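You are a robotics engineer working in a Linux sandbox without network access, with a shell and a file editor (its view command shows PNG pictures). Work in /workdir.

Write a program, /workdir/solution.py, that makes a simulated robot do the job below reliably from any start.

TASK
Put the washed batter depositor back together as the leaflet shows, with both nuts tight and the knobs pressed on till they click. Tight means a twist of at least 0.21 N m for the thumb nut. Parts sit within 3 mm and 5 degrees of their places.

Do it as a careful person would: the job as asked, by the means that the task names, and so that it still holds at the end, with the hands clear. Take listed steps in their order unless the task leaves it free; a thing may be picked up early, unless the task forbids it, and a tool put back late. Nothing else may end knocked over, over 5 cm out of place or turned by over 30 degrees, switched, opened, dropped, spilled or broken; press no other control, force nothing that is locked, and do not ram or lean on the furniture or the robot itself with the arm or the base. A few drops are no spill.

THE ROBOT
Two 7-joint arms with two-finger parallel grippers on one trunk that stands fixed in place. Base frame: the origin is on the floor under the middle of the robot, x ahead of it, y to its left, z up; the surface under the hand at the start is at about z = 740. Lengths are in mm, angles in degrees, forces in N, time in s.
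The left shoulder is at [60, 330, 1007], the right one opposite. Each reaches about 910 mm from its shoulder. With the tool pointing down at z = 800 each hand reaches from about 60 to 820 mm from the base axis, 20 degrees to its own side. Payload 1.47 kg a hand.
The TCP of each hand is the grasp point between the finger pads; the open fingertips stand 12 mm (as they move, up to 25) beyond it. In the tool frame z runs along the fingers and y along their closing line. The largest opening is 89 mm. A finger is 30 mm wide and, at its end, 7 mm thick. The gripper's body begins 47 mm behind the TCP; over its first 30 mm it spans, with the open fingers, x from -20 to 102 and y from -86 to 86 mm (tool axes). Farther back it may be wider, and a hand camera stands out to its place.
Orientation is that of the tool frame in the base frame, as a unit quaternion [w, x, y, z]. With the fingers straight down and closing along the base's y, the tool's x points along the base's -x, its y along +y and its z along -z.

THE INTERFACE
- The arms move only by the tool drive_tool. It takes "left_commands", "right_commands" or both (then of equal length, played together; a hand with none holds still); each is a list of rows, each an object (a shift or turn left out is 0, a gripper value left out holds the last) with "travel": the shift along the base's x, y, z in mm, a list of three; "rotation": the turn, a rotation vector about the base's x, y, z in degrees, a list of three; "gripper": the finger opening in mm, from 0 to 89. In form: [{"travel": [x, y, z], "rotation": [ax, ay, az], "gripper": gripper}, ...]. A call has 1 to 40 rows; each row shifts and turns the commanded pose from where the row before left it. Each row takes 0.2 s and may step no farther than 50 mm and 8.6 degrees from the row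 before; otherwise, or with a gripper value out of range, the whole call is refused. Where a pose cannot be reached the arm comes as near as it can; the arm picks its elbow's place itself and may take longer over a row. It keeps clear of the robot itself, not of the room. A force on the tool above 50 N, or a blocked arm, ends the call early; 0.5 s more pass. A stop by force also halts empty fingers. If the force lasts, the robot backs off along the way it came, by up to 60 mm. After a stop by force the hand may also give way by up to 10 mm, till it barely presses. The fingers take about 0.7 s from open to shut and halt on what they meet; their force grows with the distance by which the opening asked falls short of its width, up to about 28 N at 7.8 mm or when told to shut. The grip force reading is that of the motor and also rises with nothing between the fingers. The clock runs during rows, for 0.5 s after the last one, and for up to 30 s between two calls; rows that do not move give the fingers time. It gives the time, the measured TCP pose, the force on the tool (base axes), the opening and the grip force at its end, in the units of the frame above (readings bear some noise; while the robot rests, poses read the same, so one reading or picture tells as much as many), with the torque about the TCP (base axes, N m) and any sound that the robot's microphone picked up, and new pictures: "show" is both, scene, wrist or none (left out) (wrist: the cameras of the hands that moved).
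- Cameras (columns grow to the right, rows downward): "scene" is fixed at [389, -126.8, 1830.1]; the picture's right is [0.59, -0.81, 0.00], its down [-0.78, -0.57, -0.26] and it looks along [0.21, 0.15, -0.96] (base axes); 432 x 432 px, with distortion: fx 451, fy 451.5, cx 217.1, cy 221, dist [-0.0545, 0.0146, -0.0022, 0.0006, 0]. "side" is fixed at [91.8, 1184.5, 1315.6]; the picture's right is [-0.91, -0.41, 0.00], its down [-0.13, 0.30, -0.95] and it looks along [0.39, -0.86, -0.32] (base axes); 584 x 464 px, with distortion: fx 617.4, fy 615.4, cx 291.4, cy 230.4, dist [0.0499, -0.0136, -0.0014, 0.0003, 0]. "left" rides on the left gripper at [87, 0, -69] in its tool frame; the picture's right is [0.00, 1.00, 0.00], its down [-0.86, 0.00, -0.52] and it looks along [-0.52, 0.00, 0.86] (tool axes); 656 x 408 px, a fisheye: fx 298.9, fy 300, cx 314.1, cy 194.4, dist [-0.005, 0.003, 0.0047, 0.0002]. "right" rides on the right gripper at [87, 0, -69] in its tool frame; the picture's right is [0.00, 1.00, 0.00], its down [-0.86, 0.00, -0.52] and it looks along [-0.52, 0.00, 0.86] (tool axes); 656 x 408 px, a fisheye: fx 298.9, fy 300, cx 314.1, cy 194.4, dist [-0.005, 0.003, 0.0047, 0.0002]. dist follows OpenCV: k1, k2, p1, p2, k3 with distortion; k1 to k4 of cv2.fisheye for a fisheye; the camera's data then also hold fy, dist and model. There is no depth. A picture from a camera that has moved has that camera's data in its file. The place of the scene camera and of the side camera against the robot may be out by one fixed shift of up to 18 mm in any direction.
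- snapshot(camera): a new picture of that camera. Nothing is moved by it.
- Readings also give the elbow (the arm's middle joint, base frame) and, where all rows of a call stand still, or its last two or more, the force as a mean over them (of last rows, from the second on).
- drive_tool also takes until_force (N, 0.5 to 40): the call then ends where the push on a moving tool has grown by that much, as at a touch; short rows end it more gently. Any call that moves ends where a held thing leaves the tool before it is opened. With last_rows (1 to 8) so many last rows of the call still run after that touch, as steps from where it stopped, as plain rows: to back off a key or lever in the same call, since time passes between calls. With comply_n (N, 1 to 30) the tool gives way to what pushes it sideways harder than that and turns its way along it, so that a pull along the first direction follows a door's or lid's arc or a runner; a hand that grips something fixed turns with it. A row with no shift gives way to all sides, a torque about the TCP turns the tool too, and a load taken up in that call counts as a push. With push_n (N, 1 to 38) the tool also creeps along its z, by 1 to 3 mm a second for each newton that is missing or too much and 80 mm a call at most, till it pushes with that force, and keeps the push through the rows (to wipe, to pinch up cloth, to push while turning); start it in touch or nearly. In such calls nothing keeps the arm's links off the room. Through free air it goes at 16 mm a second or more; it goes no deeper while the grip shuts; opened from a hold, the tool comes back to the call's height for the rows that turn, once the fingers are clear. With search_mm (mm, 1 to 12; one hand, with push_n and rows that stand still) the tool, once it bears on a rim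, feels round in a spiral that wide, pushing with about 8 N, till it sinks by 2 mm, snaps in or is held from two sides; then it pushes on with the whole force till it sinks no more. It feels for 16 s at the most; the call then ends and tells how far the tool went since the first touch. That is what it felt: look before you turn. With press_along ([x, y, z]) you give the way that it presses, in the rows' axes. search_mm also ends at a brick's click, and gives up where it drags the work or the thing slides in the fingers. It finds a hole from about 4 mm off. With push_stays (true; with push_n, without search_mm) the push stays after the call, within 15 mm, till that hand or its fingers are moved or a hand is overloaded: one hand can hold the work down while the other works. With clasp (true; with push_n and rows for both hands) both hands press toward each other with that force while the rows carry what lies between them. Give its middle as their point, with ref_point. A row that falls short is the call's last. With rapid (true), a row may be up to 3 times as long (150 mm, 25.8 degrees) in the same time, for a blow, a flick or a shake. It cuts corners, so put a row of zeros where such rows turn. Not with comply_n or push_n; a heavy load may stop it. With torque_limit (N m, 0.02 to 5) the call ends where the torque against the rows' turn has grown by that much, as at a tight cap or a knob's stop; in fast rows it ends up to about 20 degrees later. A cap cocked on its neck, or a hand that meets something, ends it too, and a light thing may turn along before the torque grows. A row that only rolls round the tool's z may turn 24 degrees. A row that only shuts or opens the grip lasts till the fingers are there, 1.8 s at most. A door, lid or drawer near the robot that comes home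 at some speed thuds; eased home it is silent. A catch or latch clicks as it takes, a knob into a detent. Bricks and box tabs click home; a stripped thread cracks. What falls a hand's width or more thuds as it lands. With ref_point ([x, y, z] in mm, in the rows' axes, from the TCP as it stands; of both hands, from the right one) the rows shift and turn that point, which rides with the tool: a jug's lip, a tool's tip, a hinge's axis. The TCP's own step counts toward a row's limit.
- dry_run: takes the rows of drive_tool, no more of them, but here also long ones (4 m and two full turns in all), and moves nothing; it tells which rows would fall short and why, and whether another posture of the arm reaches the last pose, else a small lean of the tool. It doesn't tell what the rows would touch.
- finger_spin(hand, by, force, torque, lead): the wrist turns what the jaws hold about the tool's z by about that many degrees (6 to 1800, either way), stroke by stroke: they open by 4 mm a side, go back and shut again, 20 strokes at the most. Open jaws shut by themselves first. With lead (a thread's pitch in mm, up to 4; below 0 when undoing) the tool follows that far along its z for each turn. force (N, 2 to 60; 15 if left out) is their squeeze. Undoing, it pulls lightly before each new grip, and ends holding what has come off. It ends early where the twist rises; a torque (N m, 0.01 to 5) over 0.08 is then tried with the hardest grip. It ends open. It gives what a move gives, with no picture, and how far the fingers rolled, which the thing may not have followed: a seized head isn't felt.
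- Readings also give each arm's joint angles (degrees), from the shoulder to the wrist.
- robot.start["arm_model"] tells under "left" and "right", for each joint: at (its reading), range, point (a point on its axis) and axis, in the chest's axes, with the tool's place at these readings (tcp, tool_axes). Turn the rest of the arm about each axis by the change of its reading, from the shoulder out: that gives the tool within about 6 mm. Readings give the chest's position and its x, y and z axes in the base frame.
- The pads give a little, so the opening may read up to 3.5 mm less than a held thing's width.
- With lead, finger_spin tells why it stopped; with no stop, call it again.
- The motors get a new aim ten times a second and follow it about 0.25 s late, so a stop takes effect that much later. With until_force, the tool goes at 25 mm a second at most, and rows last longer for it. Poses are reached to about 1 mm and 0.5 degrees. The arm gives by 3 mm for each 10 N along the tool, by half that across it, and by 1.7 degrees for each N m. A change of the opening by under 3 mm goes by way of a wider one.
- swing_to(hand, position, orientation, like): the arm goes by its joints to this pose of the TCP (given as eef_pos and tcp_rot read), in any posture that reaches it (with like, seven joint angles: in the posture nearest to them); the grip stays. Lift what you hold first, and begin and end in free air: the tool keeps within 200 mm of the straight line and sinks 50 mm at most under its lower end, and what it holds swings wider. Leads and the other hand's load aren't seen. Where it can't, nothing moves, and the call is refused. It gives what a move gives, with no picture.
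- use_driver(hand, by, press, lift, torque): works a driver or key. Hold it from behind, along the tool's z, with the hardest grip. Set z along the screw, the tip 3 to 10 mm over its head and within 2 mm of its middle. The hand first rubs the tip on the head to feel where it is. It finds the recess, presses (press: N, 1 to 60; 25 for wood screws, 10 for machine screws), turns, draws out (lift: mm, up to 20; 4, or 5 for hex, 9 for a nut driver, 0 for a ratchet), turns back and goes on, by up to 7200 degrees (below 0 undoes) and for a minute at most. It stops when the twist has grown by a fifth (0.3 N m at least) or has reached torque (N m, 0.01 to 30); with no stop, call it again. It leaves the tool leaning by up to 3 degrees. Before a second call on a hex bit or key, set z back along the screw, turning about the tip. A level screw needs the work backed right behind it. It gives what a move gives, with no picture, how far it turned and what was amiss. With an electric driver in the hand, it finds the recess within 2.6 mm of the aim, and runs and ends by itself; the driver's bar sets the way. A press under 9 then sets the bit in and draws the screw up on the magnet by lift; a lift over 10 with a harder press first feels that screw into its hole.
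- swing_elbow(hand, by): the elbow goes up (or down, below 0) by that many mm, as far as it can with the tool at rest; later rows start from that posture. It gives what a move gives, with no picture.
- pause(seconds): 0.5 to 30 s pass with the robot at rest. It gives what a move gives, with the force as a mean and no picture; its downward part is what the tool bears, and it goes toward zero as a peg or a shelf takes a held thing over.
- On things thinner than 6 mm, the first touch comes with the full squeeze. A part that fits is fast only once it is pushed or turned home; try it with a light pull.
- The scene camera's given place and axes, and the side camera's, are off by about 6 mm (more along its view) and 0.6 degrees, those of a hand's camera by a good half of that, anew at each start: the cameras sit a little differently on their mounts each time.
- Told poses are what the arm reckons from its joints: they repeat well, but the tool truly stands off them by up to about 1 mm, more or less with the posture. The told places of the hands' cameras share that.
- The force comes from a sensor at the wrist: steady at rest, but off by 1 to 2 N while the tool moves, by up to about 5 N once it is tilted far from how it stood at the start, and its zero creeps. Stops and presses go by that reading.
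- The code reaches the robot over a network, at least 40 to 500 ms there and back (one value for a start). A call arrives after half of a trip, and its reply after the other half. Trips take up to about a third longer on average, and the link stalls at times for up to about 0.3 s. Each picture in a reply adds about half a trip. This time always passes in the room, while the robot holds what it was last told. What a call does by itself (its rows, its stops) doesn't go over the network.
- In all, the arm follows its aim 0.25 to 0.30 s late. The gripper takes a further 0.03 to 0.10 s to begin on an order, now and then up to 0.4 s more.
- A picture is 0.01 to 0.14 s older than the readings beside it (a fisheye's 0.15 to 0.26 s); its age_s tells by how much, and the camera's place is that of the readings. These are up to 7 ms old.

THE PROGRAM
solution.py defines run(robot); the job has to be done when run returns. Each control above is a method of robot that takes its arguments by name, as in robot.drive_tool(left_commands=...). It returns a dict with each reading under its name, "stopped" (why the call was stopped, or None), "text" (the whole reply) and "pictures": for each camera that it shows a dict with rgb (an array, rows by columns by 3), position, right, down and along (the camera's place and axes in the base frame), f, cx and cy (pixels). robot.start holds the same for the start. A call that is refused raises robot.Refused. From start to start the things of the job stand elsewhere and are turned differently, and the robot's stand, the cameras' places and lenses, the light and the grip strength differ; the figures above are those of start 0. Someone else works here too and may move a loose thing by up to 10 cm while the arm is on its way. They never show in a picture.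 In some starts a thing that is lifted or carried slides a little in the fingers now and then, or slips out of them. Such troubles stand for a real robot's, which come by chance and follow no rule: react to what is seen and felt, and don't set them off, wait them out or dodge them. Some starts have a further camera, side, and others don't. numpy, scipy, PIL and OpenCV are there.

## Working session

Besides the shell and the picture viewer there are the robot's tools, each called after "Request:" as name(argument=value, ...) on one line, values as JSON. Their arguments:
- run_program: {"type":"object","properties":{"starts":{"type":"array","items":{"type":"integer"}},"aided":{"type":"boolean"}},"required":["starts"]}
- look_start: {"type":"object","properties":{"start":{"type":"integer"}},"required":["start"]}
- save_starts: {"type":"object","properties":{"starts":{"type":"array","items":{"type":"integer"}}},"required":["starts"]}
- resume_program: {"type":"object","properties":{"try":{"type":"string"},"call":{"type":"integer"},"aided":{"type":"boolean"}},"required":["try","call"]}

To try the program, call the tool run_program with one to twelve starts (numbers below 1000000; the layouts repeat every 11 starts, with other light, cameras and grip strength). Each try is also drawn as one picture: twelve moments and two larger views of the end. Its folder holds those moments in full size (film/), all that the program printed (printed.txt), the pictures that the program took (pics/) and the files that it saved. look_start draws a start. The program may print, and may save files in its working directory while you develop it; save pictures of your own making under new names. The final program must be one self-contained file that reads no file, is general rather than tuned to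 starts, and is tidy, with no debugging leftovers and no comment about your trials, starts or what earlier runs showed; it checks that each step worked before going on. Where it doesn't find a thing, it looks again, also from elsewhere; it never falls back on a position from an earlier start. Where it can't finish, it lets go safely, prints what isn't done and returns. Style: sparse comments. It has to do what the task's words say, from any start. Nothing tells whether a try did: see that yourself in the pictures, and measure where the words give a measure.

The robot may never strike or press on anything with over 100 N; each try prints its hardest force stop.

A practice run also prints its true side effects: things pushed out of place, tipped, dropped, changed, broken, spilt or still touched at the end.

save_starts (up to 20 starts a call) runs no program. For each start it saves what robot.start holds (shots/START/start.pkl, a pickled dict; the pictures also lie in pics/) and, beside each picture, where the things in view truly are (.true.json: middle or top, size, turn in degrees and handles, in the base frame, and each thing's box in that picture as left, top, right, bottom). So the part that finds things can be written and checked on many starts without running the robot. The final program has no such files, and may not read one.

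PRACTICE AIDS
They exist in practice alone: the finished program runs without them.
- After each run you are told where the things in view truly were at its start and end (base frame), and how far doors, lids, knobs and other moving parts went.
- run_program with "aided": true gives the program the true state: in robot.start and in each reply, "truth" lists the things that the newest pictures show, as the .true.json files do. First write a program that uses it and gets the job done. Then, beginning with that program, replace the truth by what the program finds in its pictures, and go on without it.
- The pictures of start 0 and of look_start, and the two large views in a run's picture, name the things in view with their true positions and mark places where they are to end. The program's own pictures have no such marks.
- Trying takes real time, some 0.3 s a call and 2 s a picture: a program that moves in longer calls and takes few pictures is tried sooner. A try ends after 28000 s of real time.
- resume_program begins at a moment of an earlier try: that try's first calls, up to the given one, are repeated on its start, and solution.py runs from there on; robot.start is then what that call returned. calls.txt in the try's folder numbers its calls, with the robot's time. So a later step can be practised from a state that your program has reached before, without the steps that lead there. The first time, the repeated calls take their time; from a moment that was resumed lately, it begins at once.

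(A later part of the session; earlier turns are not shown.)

View /workdir/v/m0.png

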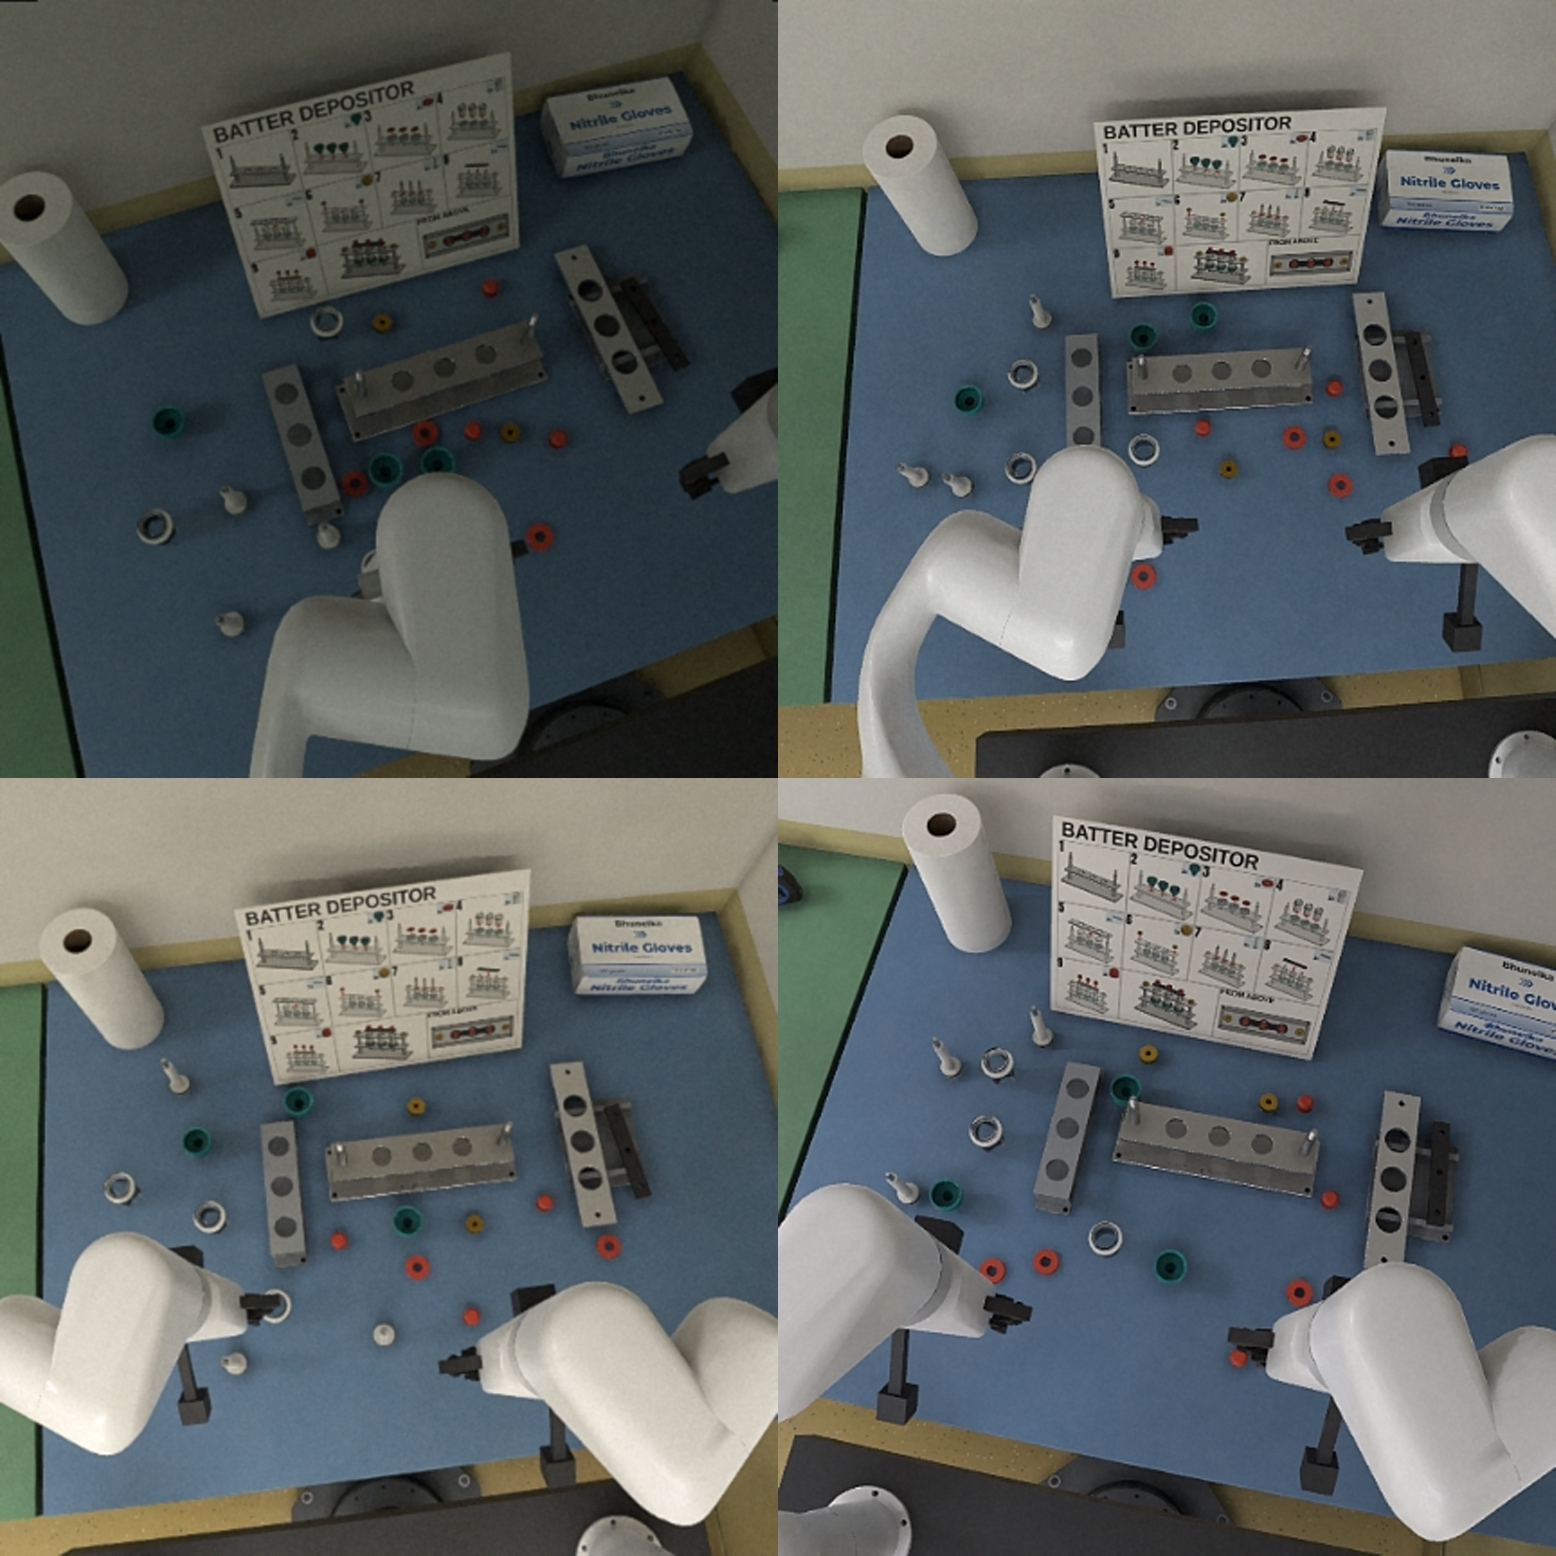

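View /workdir/v/m1.png

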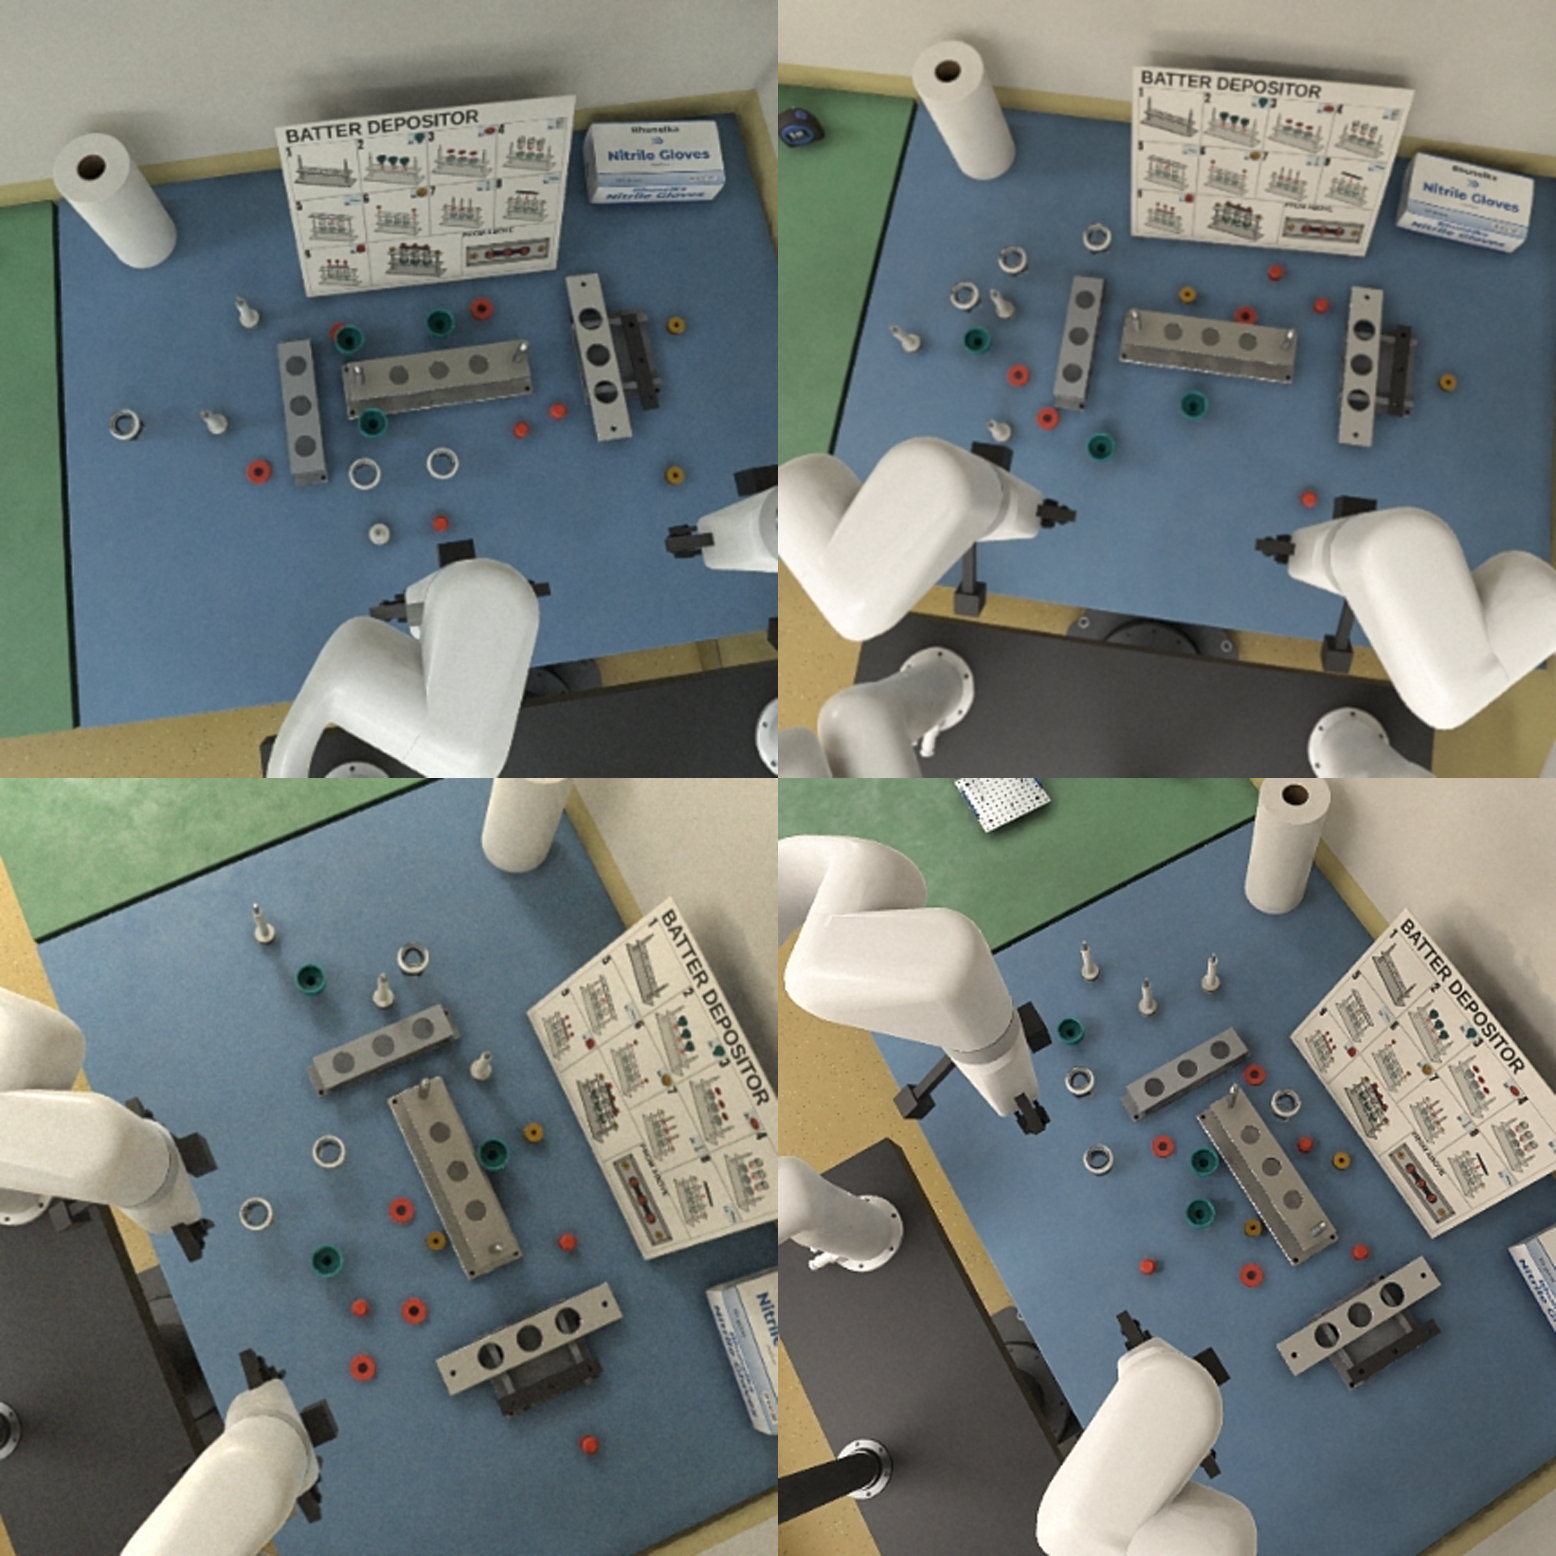

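View /workdir/v/m2.png

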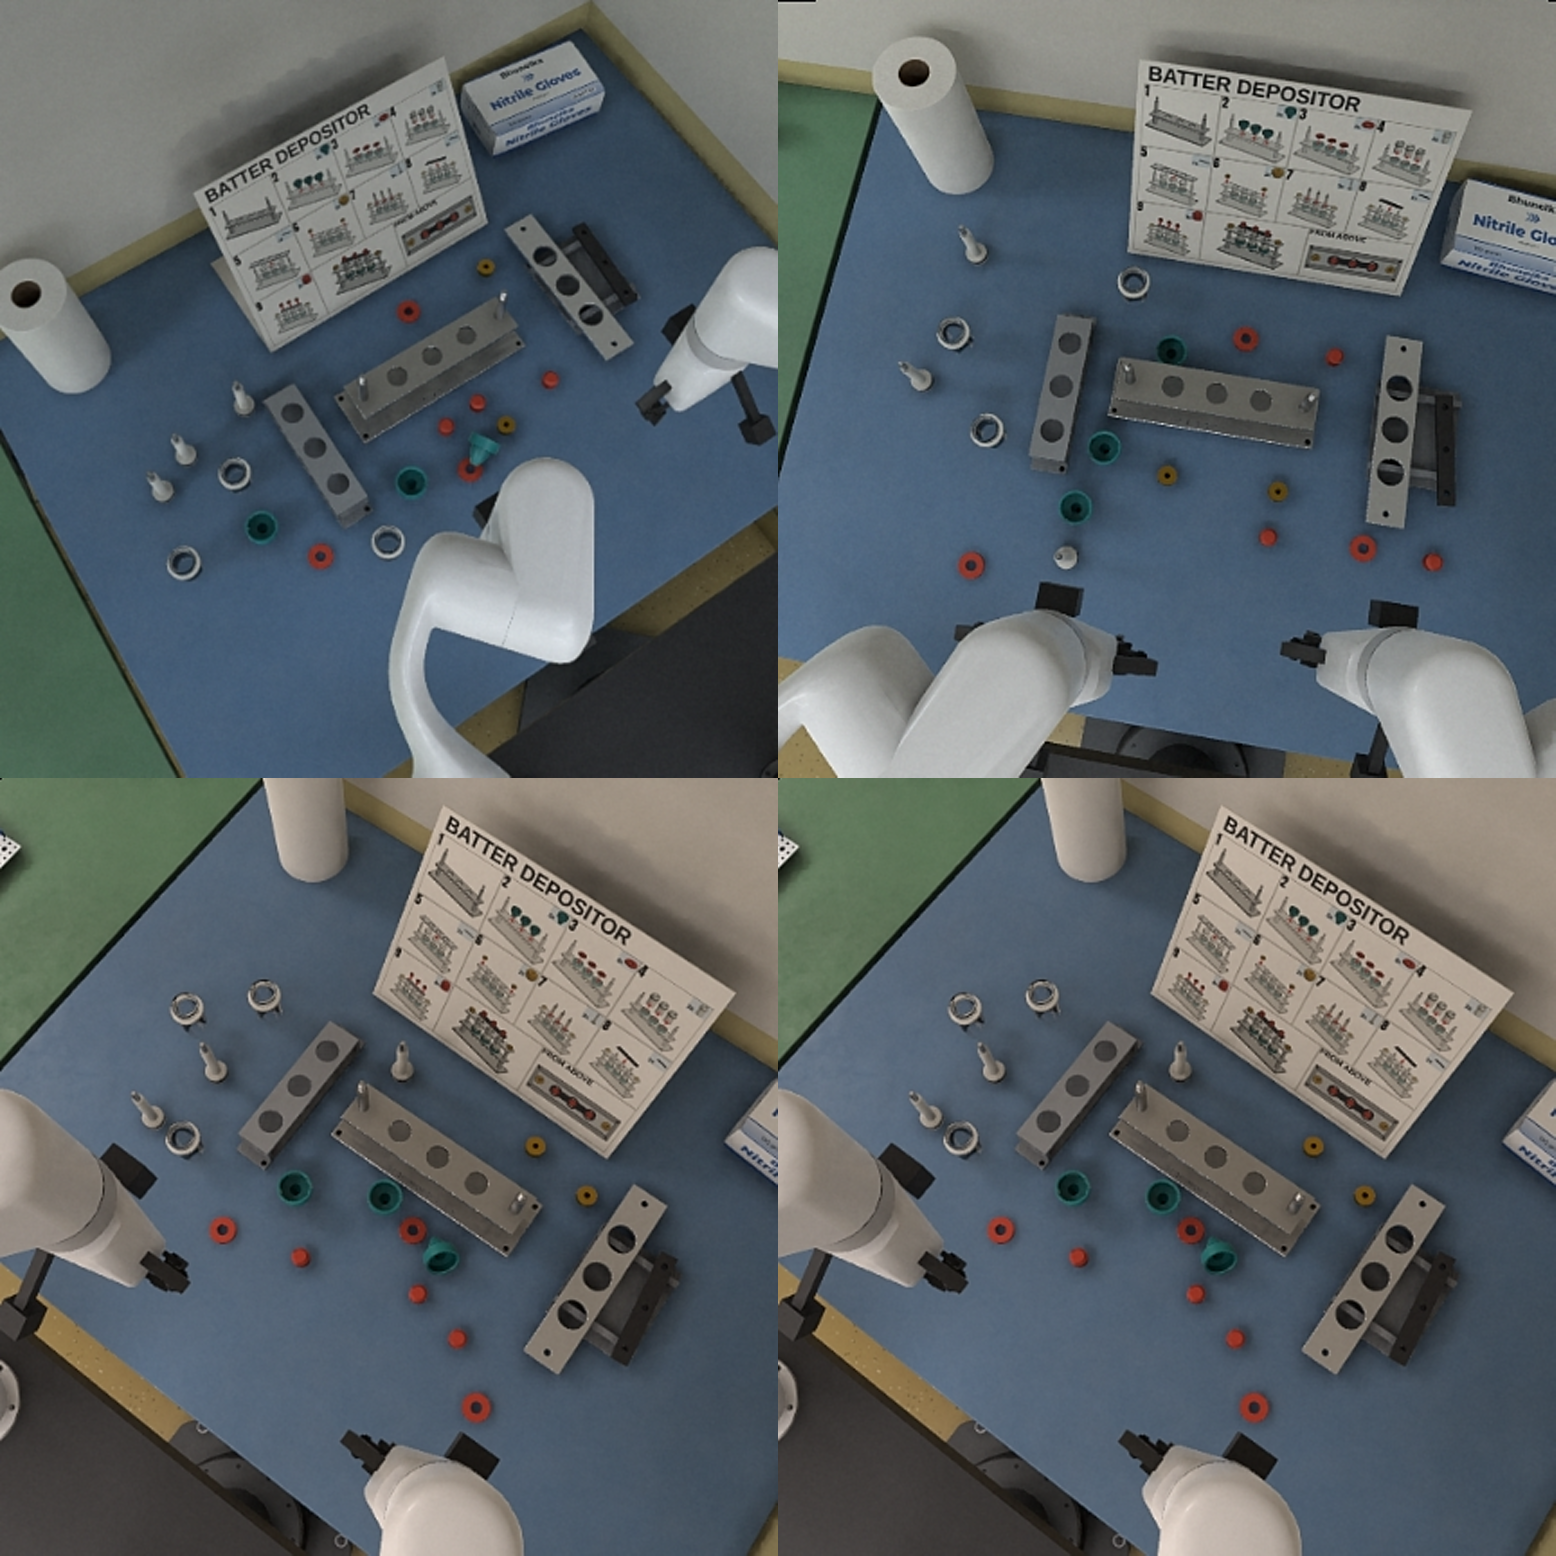

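```bash
cd /workdir; cat > m.py <<'E'
import cv2,numpy as np,json,pickle
for i in range(11):
    d=pickle.load(open(f'shots/{i}/start.pkl','rb')); p=d['pictures']
    print('start',i,d['left_eef_pos'],d['right_eef_pos'],d['chest position'],p['scene']['position'],p['scene']['f'], 'side' in p, p['left']['f'],p['left']['cx'],p['left']['cy'],p['left']['rgb'].shape)
    T={}
    for c in ['scene','left','right','side']:
        try:
            for t in json.load(open(f'shots/{i}/pics/000_{c}.true.json'))['things']:
                T[(t['name'],tuple(t['centre']))]=t
        except Exception as e: pass
    last=None
    for k in sorted(T):
        t=T[k]
        if t['name']!=last: print('\n   ',t['name'],end=' '); last=t['name']
        print([int(x) for x in t['centre']],(t['yaw'] if t['name'] in('clamp plate','push bar') else ''),('TILT %s'%t['tilt'] if t['tilt'] else ''),end=' ')
    print()
E
python3 m.py
```

```text
start 0 [361.5, 151.2, 1132.4] [343.6, -187.4, 1106.9] [-0.1, -0.1, 1007.1] [ 389.  -126.8 1830.1] 451.0 True 298.9 314.1 194.4 (408, 656, 3)

    barrel [502, 320, 772]   [655, 441, 772]   [736, 363, 772]   
    clamp plate [678, -242, 760] 0.0  
    knob [469, 96, 750]   [504, -138, 750]   
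    nozzle [537, 155, 762]   [584, -50, 757]  TILT 59 [598, 49, 762]   
    piston [505, 390, 792]   [612, 361, 792]   [770, 143, 792]   
    push bar [680, -315, 760] 6.0  
    seal ring [436, 208, 743]   [446, -207, 743]   [589, -5, 743]   
start 1 [373.0, 274.6, 1107.7] [386.8, -59.3, 1075.0] [0.2, -0.1, 1007.1] [ 300.6  332.8 1801.3] 431.6 True 298.9 314.1 194.4 (408, 656, 3)

    barrel [449, 294, 772]   [595, 559, 772]   [808, 253, 772]   
    clamp plate [678, -142, 760] 0.0  
    knob [542, -7, 750]   [593, 104, 750]   
    nozzle [557, 172, 762]   [572, 243, 762]   [736, 509, 762]   
    piston [445, 500, 792]   [514, 345, 792]   [601, 452, 792]   
    push bar [660, -212, 760] 6.0  
    seal ring [422, 70, 743]   [576, 288, 743]   [614, 169, 743]   
start 2 [403.5, 225.6, 1084.5] [383.4, -78.9, 1118.5] [0.2, 0.1, 1007.1] [ 319.8  165.1 1825.1] 386.5 True 298.9 314.1 194.4 (408, 656, 3)

    barrel [547, 385, 772]   [564, 197, 772]   [698, 383, 772]   
    clamp plate [678, -192, 760] 0.0  
    knob [538, -301, 750]   [603, 102, 750]   
    nozzle [663, 471, 762]   [753, 189, 762]   [783, 89, 762]   
    piston [530, 485, 792]   [549, 554, 792]   [805, 357, 792]   
    push bar [661, -259, 760] 3.0  
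    seal ring [378, 209, 743]   [498, -107, 743]   [580, -43, 743]   
start 3 [438.3, 147.3, 1053.5] [353.7, -167.9, 1121.9] [0.1, -0.1, 1007.0] [ 337.2  -37.9 1823.8] 392.7 True 298.9 314.1 194.4 (408, 656, 3)

    barrel [475, 115, 772]   [620, 202, 772]   [683, 338, 772]   
    clamp plate [678, -392, 760] 0.0  
    knob [568, 13, 750]   [588, -316, 750]   
    nozzle [578, -95, 768]   [747, 218, 762]   [795, 53, 762]   
    piston [402, 183, 792]   [417, -39, 792]   [860, 248, 792]   
    push bar [654, -462, 760] 7.0  
    seal ring [508, -405, 743]   [513, -103, 743]   [593, -101, 743]   
start 4 [345.5, 184.4, 1113.9] [360.0, -153.1, 1123.3] [-0.0, -0.0, 1006.9] [ 272.7  -35.4 1834.5] 431.3 True 298.9 314.1 194.4 (408, 656, 3)

    barrel [506, 99, 772]   [628, 304, 772]   [737, 316, 772]   
    clamp plate [678, -292, 760] 0.0  
    knob [634, -206, 750]   [777, -149, 750]   
    nozzle [486, 3, 762]   [526, 338, 762]   [735, 119, 762]   
    piston [523, 402, 792]   [732, 397, 792]   [809, 269, 792]   
    push bar [702, -358, 760] 2.0  
    seal ring [437, 254, 743]   [464, 181, 743]   [491, -183, 743]   
start 5 [352.3, 169.9, 1112.6] [376.6, -107.2, 1150.0] [-0.3, -0.1, 1007.2] [ 386.   229.2 1879.3] 407.2 True 298.9 314.1 194.4 (408, 656, 3)

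    barrel [536, 135, 772]   [537, 254, 772]   [664, 616, 772]   
    clamp plate [678, -142, 760] 0.0  
    knob [449, 149, 750]   [598, -64, 750]   
    nozzle [615, 232, 762]   [754, 251, 762]   [761, 104, 762]   
    piston [446, 245, 792]   [651, 478, 792]   [822, 411, 792]   
    push bar [658, -207, 760] 1.0  
    seal ring [568, 421, 743]   [777, 265, 743]   [788, 28, 743]   
start 6 [350.5, 174.1, 1130.3] [348.0, -179.4, 1129.9] [-0.2, 0.1, 1006.9] [ 333.8   -2.1 1893. ] 382.9 True 298.9 314.1 194.4 (408, 656, 3)

    barrel [700, 395, 772]   [775, 325, 772]   [835, 187, 772]   
    clamp plate [678, -292, 760] 0.0  
    knob [778, -217, 750]   [828, -131, 750]   
    nozzle [476, 123, 762]   [566, -18, 762]   [627, 360, 762]   
    piston [481, 296, 792]   [613, 482, 792]   [695, 330, 792]   
    push bar [678, -358, 760] -2.0  
    seal ring [516, 225, 743]   [583, 288, 743]   [742, -88, 743]   
start 7 [363.7, 146.9, 1095.3] [371.5, -123.8, 1086.0] [0.0, 0.1, 1007.1] [ 518.1  -28.3 1909.8] 431.6 True 298.9 314.1 194.4 (408, 656, 3)

    barrel [387, 133, 772]   [520, 174, 772]   [754, 396, 772]   
    clamp plate [678, -192, 760] 0.0  
    knob [470, -53, 750]   [791, -89, 750]   
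    nozzle [454, 30, 762]   [599, 431, 762]   [740, 74, 762]   
    piston [564, 540, 792]   [692, 368, 792]   [782, 203, 792]   
    push bar [677, -266, 760] -1.0  
    seal ring [438, -134, 743]   [541, -89, 743]   [584, 56, 743]   
start 8 [393.8, 243.8, 1144.3] [372.9, -119.7, 1121.3] [-0.2, 0.0, 1007.2] [ 397.2  -85.  1849.8] 384.3 True 298.9 314.1 194.4 (408, 656, 3)

    barrel [451, 228, 772]   [492, 361, 772]   [763, 152, 772]   
    clamp plate [677, -197, 760] -1.0  
    knob [738, -116, 750]   [763, 80, 750]   
    nozzle [523, 453, 762]   [546, 69, 762]   [596, 138, 762]   
    piston [613, 549, 792]   [667, 436, 792]   [785, 418, 792]   
    push bar [692, -271, 760] -2.0  
    seal ring [557, 203, 743]   [568, -56, 743]   [760, 232, 743]   
start 9 [316.2, 232.4, 1151.3] [384.4, -74.8, 1093.3] [-0.0, 0.0, 1007.1] [ 215.1  448.1 2157.9] 547.3 True 298.9 314.1 194.4 (408, 656, 3)

    barrel [479, 277, 772]   [609, 536, 772]   [685, 410, 772]   
    clamp plate [678, -192, 760] 0.0  
    knob [588, 102, 750]   [594, 40, 750]   
    nozzle [525, 83, 760]  TILT 72 [536, 199, 762]   [597, 417, 762]   
    piston [730, 513, 792]   [761, 457, 792]   [783, 343, 792]   
    push bar [678, -267, 760] -4.0  
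    seal ring [513, 108, 743]   [522, 366, 743]   [784, 42, 743]   
start 10 [348.4, 178.9, 1111.5] [378.8, -99.8, 1069.8] [0.0, -0.0, 1007.0] [ 423.    85.7 1848.3] 429.9 True 298.9 314.1 194.4 (408, 656, 3)

    barrel [576, 379, 772]   [708, 458, 772]   [827, 214, 772]   
    clamp plate [678, -192, 760] 0.0  
    knob [501, -269, 750]   [775, -95, 750]   
    nozzle [492, 237, 762]   [581, 213, 762]   [734, 143, 762]   
    piston [423, 240, 792]   [638, 499, 792]   [847, 464, 792]   
    push bar [661, -268, 760] 7.0  
    seal ring [390, 371, 743]   [505, -170, 743]   [782, 38, 743]   
```

```bash
cd /workdir; cat > lib0.py <<'E'
import numpy as np, cv2, pickle
from scipy.spatial.transform import Rotation as Rot

def q2R(q): return Rot.from_quat([q[1],q[2],q[3],q[0]])
def R2q(R):
    x,y,z,w=R.as_quat(); return [float(w),float(x),float(y),float(z)]
DOWN=Rot.from_quat([0,1,0,0])
def ori(yaw=0,pitch=0):
    return Rot.from_euler('z',yaw,degrees=True)*Rot.from_euler('y',-pitch,degrees=True)*DOWN

class Bot:
    def __init__(s,robot):
        s.r=robot; s.last=robot.start; s.n=0
        s.cmd={h:(np.array(s.last[h+'_eef_pos'],float),q2R(s.last[h+'_tcp_rot'])) for h in('left','right')}
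    def pos(s,h): return np.array(s.last[h+'_eef_pos'],float)
    def rot(s,h): return q2R(s.last[h+'_tcp_rot'])
    def rows(s,h,p,R=None,g=None,step=40,astep=8,p0=None,R0=None):
        if p0 is None: p0,R0=s.pos(h),s.rot(h)
        if R is None: R=R0
        d=np.array(p,float)-p0; rv=(R*R0.inv()).as_rotvec(degrees=True)
        n=int(max(1,np.ceil(np.linalg.norm(d)/step),np.ceil(np.linalg.norm(rv)/astep)))
        row={'travel':(d/n).tolist(),'rotation':(rv/n).tolist()}
        if g is not None: row['gripper']=float(g)
        return [dict(row) for _ in range(n)]
    def drive(s,h,rows,**k):
        s.last=s.r.drive_tool(**{h+'_commands':rows},**k); return s.last
    def move(s,h,p,R=None,g=None,step=40,**k):
        r=s.drive(h,s.rows(h,p,R,g,step),**k)
        print('move',h,np.round(p,1),'->',r[h+'_eef_pos'],r['stopped'],r[h+'_joint angles'],r[h+'_wrist_force'],r[h+'_width'])
        return r
    def snap(s,c,name=None):
        r=s.r.snapshot(camera=c); p=r['pictures'][c]
        return p
E
cat > e1.py <<'E'
def run(robot):
    b=Bot(robot)
    print([k for k in robot.start])
    r=b.move('right',[650,-20,1000],ori(0,15),g=89)
    print(r['text'])
    r=robot.snapshot(camera='right'); print([k for k in r]); print(r['text'])
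    b.move('right',[780,-20,1000],ori(0,15)); b.snap('right')
    b.move('right',[820,80,980],ori(0,25)); b.snap('right')
    b.move('right',[820,-90,980],ori(0,25)); b.snap('right')
    b.move('right',[800,-90,900],ori(0,35)); b.snap('right')
    b.move('right',[800,-90,1000],ori(0,35))
    b.move('right',[800,60,1000],ori(0,35))
    b.move('right',[800,60,920],ori(0,35)); b.snap('right')
    b.move('right',[800,60,1000],ori(0,35))
    b.move('right',[680,0,950],ori(0,0)); b.snap('right')
E
cat lib0.py e1.py > solution.py
```

```text
(no output)
```

Request:
run_program(starts=[0], aided=true)

```text
start 0: the program ran to its end; ended at 18 s after 17 calls; force stops 0; side effects: none; picture: runs/002_start0/film.png
truly, at the start (base frame, mm): nozzle middle [584.0, -50.0, 757.0], turned 10.0 degrees; seal ring middle [436.0, 208.0, 743.0], turned -164.0 degrees; barrel middle [502.0, 320.0, 772.0], turned 96.0 degrees; piston middle [505.0, 390.0, 792.0], turned -132.0 degrees; nozzle middle [537.0, 155.0, 762.0], turned 76.0 degrees; seal ring middle [446.0, -207.0, 743.0], turned 72.0 degrees; barrel middle [655.0, 441.0, 772.0], turned 47.0 degrees; piston middle [612.0, 361.0, 792.0], turned 122.0 degrees; nozzle middle [598.0, 49.0, 762.0], turned 139.0 degrees; seal ring middle [589.0, -5.0, 743.0], turned 10.0 degrees; barrel middle [736.0, 363.0, 772.0], turned -138.0 degrees; piston middle [770.0, 143.0, 792.0], turned 53.0 degrees; clamp plate middle [678.0, -242.0, 760.0], turned 0.0 degrees; push bar middle [680.0, -315.0, 760.0], turned 6.0 degrees; knob middle [504.0, -138.0, 750.0], turned 168.0 degrees; knob middle [469.0, 96.0, 750.0], turned -28.0 degrees
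truly, at the end (base frame, mm): nozzle middle [584.0, -50.0, 757.0], turned 10.0 degrees; seal ring middle [436.0, 208.0, 743.0], turned -164.0 degrees; barrel middle [502.0, 320.0, 772.0], turned 96.0 degrees; piston middle [505.0, 390.0, 792.0], turned -132.0 degrees; nozzle middle [537.0, 155.0, 762.0], turned 76.0 degrees; seal ring middle [446.0, -207.0, 743.0], turned 72.0 degrees; barrel middle [655.0, 441.0, 772.0], turned 47.0 degrees; piston middle [612.0, 361.0, 792.0], turned 122.0 degrees; nozzle middle [598.0, 49.0, 762.0], turned 139.0 degrees; seal ring middle [589.0, -5.0, 743.0], turned 10.0 degrees; barrel middle [736.0, 363.0, 772.0], turned -138.0 degrees; piston middle [770.0, 143.0, 792.0], turned 53.0 degrees; clamp plate middle [678.0, -242.0, 760.0], turned 0.0 degrees; push bar middle [680.0, -315.0, 760.0], turned 6.0 degrees; knob middle [504.0, -138.0, 750.0], turned 168.0 degrees; knob middle [469.0, 96.0, 750.0], turned -28.0 degrees
['stopped', 'text', 'clock', 'left_eef_pos', 'left_tcp_rot', 'left_wrist_force', 'left_torque', 'left_width', 'left_grasp_force', 'left_joint angles', 'left_elbow', 'right_eef_pos', 'right_tcp_rot', 'right_wrist_force', 'right_torque', 'right_width', 'right_grasp_force', 'right_joint angles', 'right_elbow', 'chest position', 'chest axes', 'truth', 'pictures', 'arm_model']
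move right [ 650  -20 1000] -> [649.7, -20.0, 999.9] None [54.0, 32.3, -33.8, 76.9, 12.2, 62.2, -157.9] [0.0, -0.2, 0.1] 88.8
clock: 3.0
left_eef_pos: [361.5, 151.3, 1132.5]
left_tcp_rot: [0.001, 0.0, 1.0, 0.0]
left_wrist_force: [0.0, 0.1, 0.2]
left_torque: [-0.02, 0.0, -0.01]
left_width: 88.8
left_grasp_force: 0.1
left_joint angles: [60.4, -25.6, -21.7, 112.2, -9.2, 91.7, -139.7]
left_elbow: [36.1, 410.9, 1292.0]
right_eef_pos: [649.7, -20.0, 999.9]
right_tcp_rot: [0.129, 0.0, 0.992, 0.0]
right_wrist_force: [0.0, -0.2, 0.1]
right_torque: [0.02, -0.01, 0.0]
right_width: 88.8
right_grasp_force: 0.1
right_joint angles: [54.0, 32.3, -33.8, 76.9, 12.2, 62.2, -157.9]
right_elbow: [198.2, -191.1, 1231.0]
right joints allow a turn about the tool's z of: [350.0, -20.0]
chest position: [-0.1, -0.1, 1007.1]
chest axes: [[1.0, 0.0, 0.0], [0.0, 1.0, 0.0], [0.0, 0.0, 1.0]]
['stopped', 'text', 'taken', 'truth', 'pictures']
taken
move right [ 780  -20 1000] -> [736.9, -20.2, 999.3] None [32.5, 60.9, -26.4, 24.7, 17.5, 82.6, -158.2] [-0.2, -0.3, 0.1] 88.8
move right [820  80 980] -> [738.1, -18.7, 998.6] None [32.1, 61.6, -25.9, 23.3, 17.2, 82.9, -157.9] [-0.2, 0.0, 0.0] 88.8
move right [820 -90 980] -> [819.0, -91.6, 979.7] None [23.3, 68.2, -23.1, 18.3, 14.1, 70.9, -162.8] [0.2, -0.4, -0.7] 88.8
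move right [800 -90 900] -> [800.7, -88.4, 900.7] None [35.9, 48.6, -23.1, 74.2, 6.2, 27.3, -159.6] [0.1, -0.1, -0.4] 88.8
move right [ 800  -90 1000] -> [800.3, -90.4, 998.2] None [35.9, 42.9, -24.7, 67.9, 6.5, 38.6, -161.9] [0.1, 0.0, -0.4] 88.8
move right [ 800   60 1000] -> [798.9, 25.6, 1000.7] None [33.4, 68.7, -22.7, 18.7, 4.5, 62.7, -150.1] [0.1, -0.1, 0.1] 88.8
move right [800  60 920] -> [797.9, 51.7, 936.9] None [36.9, 70.0, -23.0, 27.1, 3.1, 54.2, -146.6] [0.1, -0.3, -0.2] 88.8
move right [ 800   60 1000] -> [796.2, 52.0, 946.0] None [36.0, 71.3, -22.3, 22.9, 2.6, 56.9, -146.5] [0.2, -0.2, -0.2] 88.8
move right [680   0 950] -> [701.6, 8.3, 949.5] None [31.2, 65.0, -12.8, 21.2, 8.7, 88.1, -153.4] [0.0, -0.2, -0.1] 88.8
```

```bash
cd /workdir; ls runs/002_start0 runs/002_start0/*; cat runs/002_start0/calls.txt | cut -c1-200; python3 - <<'E'
import cv2,glob,numpy as np
fs=sorted(glob.glob('runs/002_start0/pics/*right.png'));print(fs)
ims=[cv2.resize(cv2.imread(f)[::-1,::-1],None,fx=1.2,fy=1.2,interpolation=cv2.INTER_CUBIC) for f in fs]
while len(ims)%2: ims.append(ims[0]*0)
cv2.imwrite('v/a.png',np.vstack([np.hstack(ims[i:i+2]) for i in range(0,len(ims),2)]))
E
```

```text
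runs/002_start0/calls.txt
runs/002_start0/film.png
runs/002_start0/printed.txt
runs/002_start0/solution.py

runs/002_start0:
calls.txt
film
film.png
pics
printed.txt
solution.py

runs/002_start0/film:
00_0s.png
01_0s.png
02_6s.png
03_6s.png
04_6s.png
05_11s.png
06_11s.png
07_18s.png
08_18s.png
09_18s.png
10_18s.png
11_18s.png

runs/002_start0/pics:
000_left.json
000_left.png
000_right.json
000_right.png
000_scene.json
000_scene.png
000_side.json
000_side.png
002_right.json
002_right.png
004_right.json
004_right.png
007_right.json
007_right.png
009_right.json
009_right.png
011_right.json
011_right.png
016_right.json
016_right.png
020_right.json
020_right.png
1 3.0 s drive_tool
2 3.1 s snapshot
3 4.7 s drive_tool
4 4.8 s snapshot
5 5.6 s drive_tool
6 5.7 s snapshot
7 7.2 s drive_tool
8 7.2 s snapshot
9 8.9 s drive_tool
10 9.0 s snapshot
11 11.1 s drive_tool
12 13.5 s drive_tool
13 14.9 s drive_tool
14 15.0 s snapshot
15 15.9 s drive_tool
16 17.5 s drive_tool
17 17.6 s snapshot
['runs/002_start0/pics/000_right.png', 'runs/002_start0/pics/002_right.png', 'runs/002_start0/pics/004_right.png', 'runs/002_start0/pics/007_right.png', 'runs/002_start0/pics/009_right.png', 'runs/002_start0/pics/011_right.png', 'runs/002_start0/pics/016_right.png', 'runs/002_start0/pics/020_right.png']
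```

View /workdir/v/a.png

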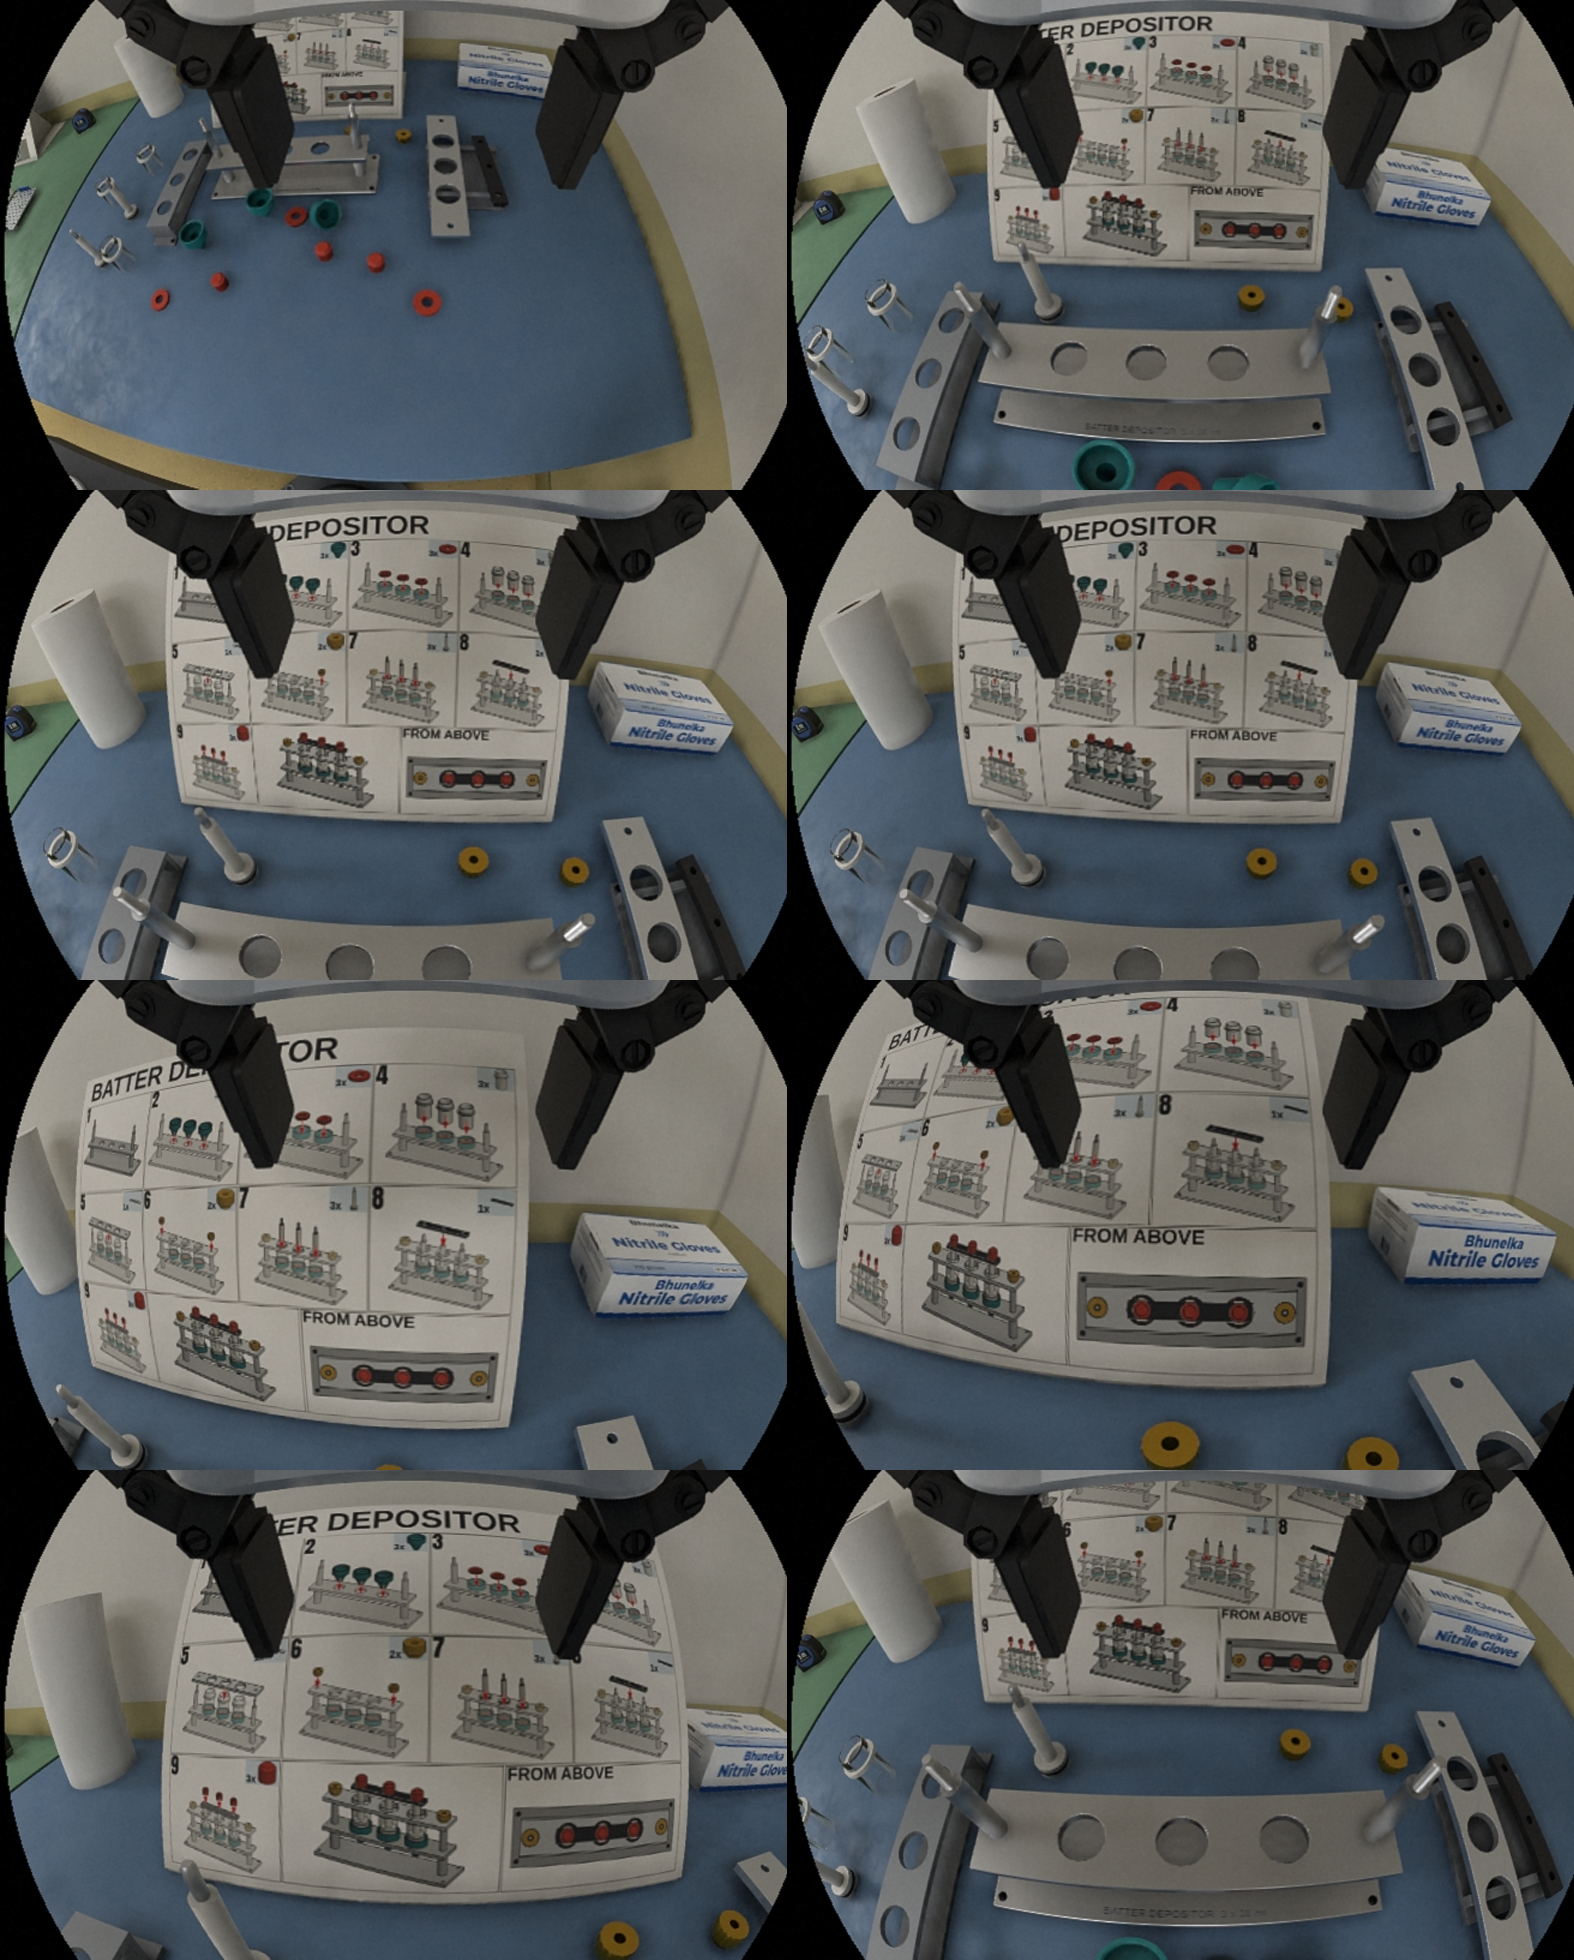

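```bash
cd /workdir; python3 - <<'E'
import cv2,glob,numpy as np
a=cv2.imread('runs/002_start0/pics/016_right.png')[::-1,::-1][60:350,130:580]
b=cv2.imread('runs/002_start0/pics/011_right.png')[::-1,::-1][20:340,20:470]
f=lambda x: cv2.convertScaleAbs(cv2.resize(x,None,fx=3,fy=3,interpolation=cv2.INTER_CUBIC),alpha=1.5)
cv2.imwrite('v/a.png',np.vstack([f(a),f(b)]))
E
```

```text
(no output)
```

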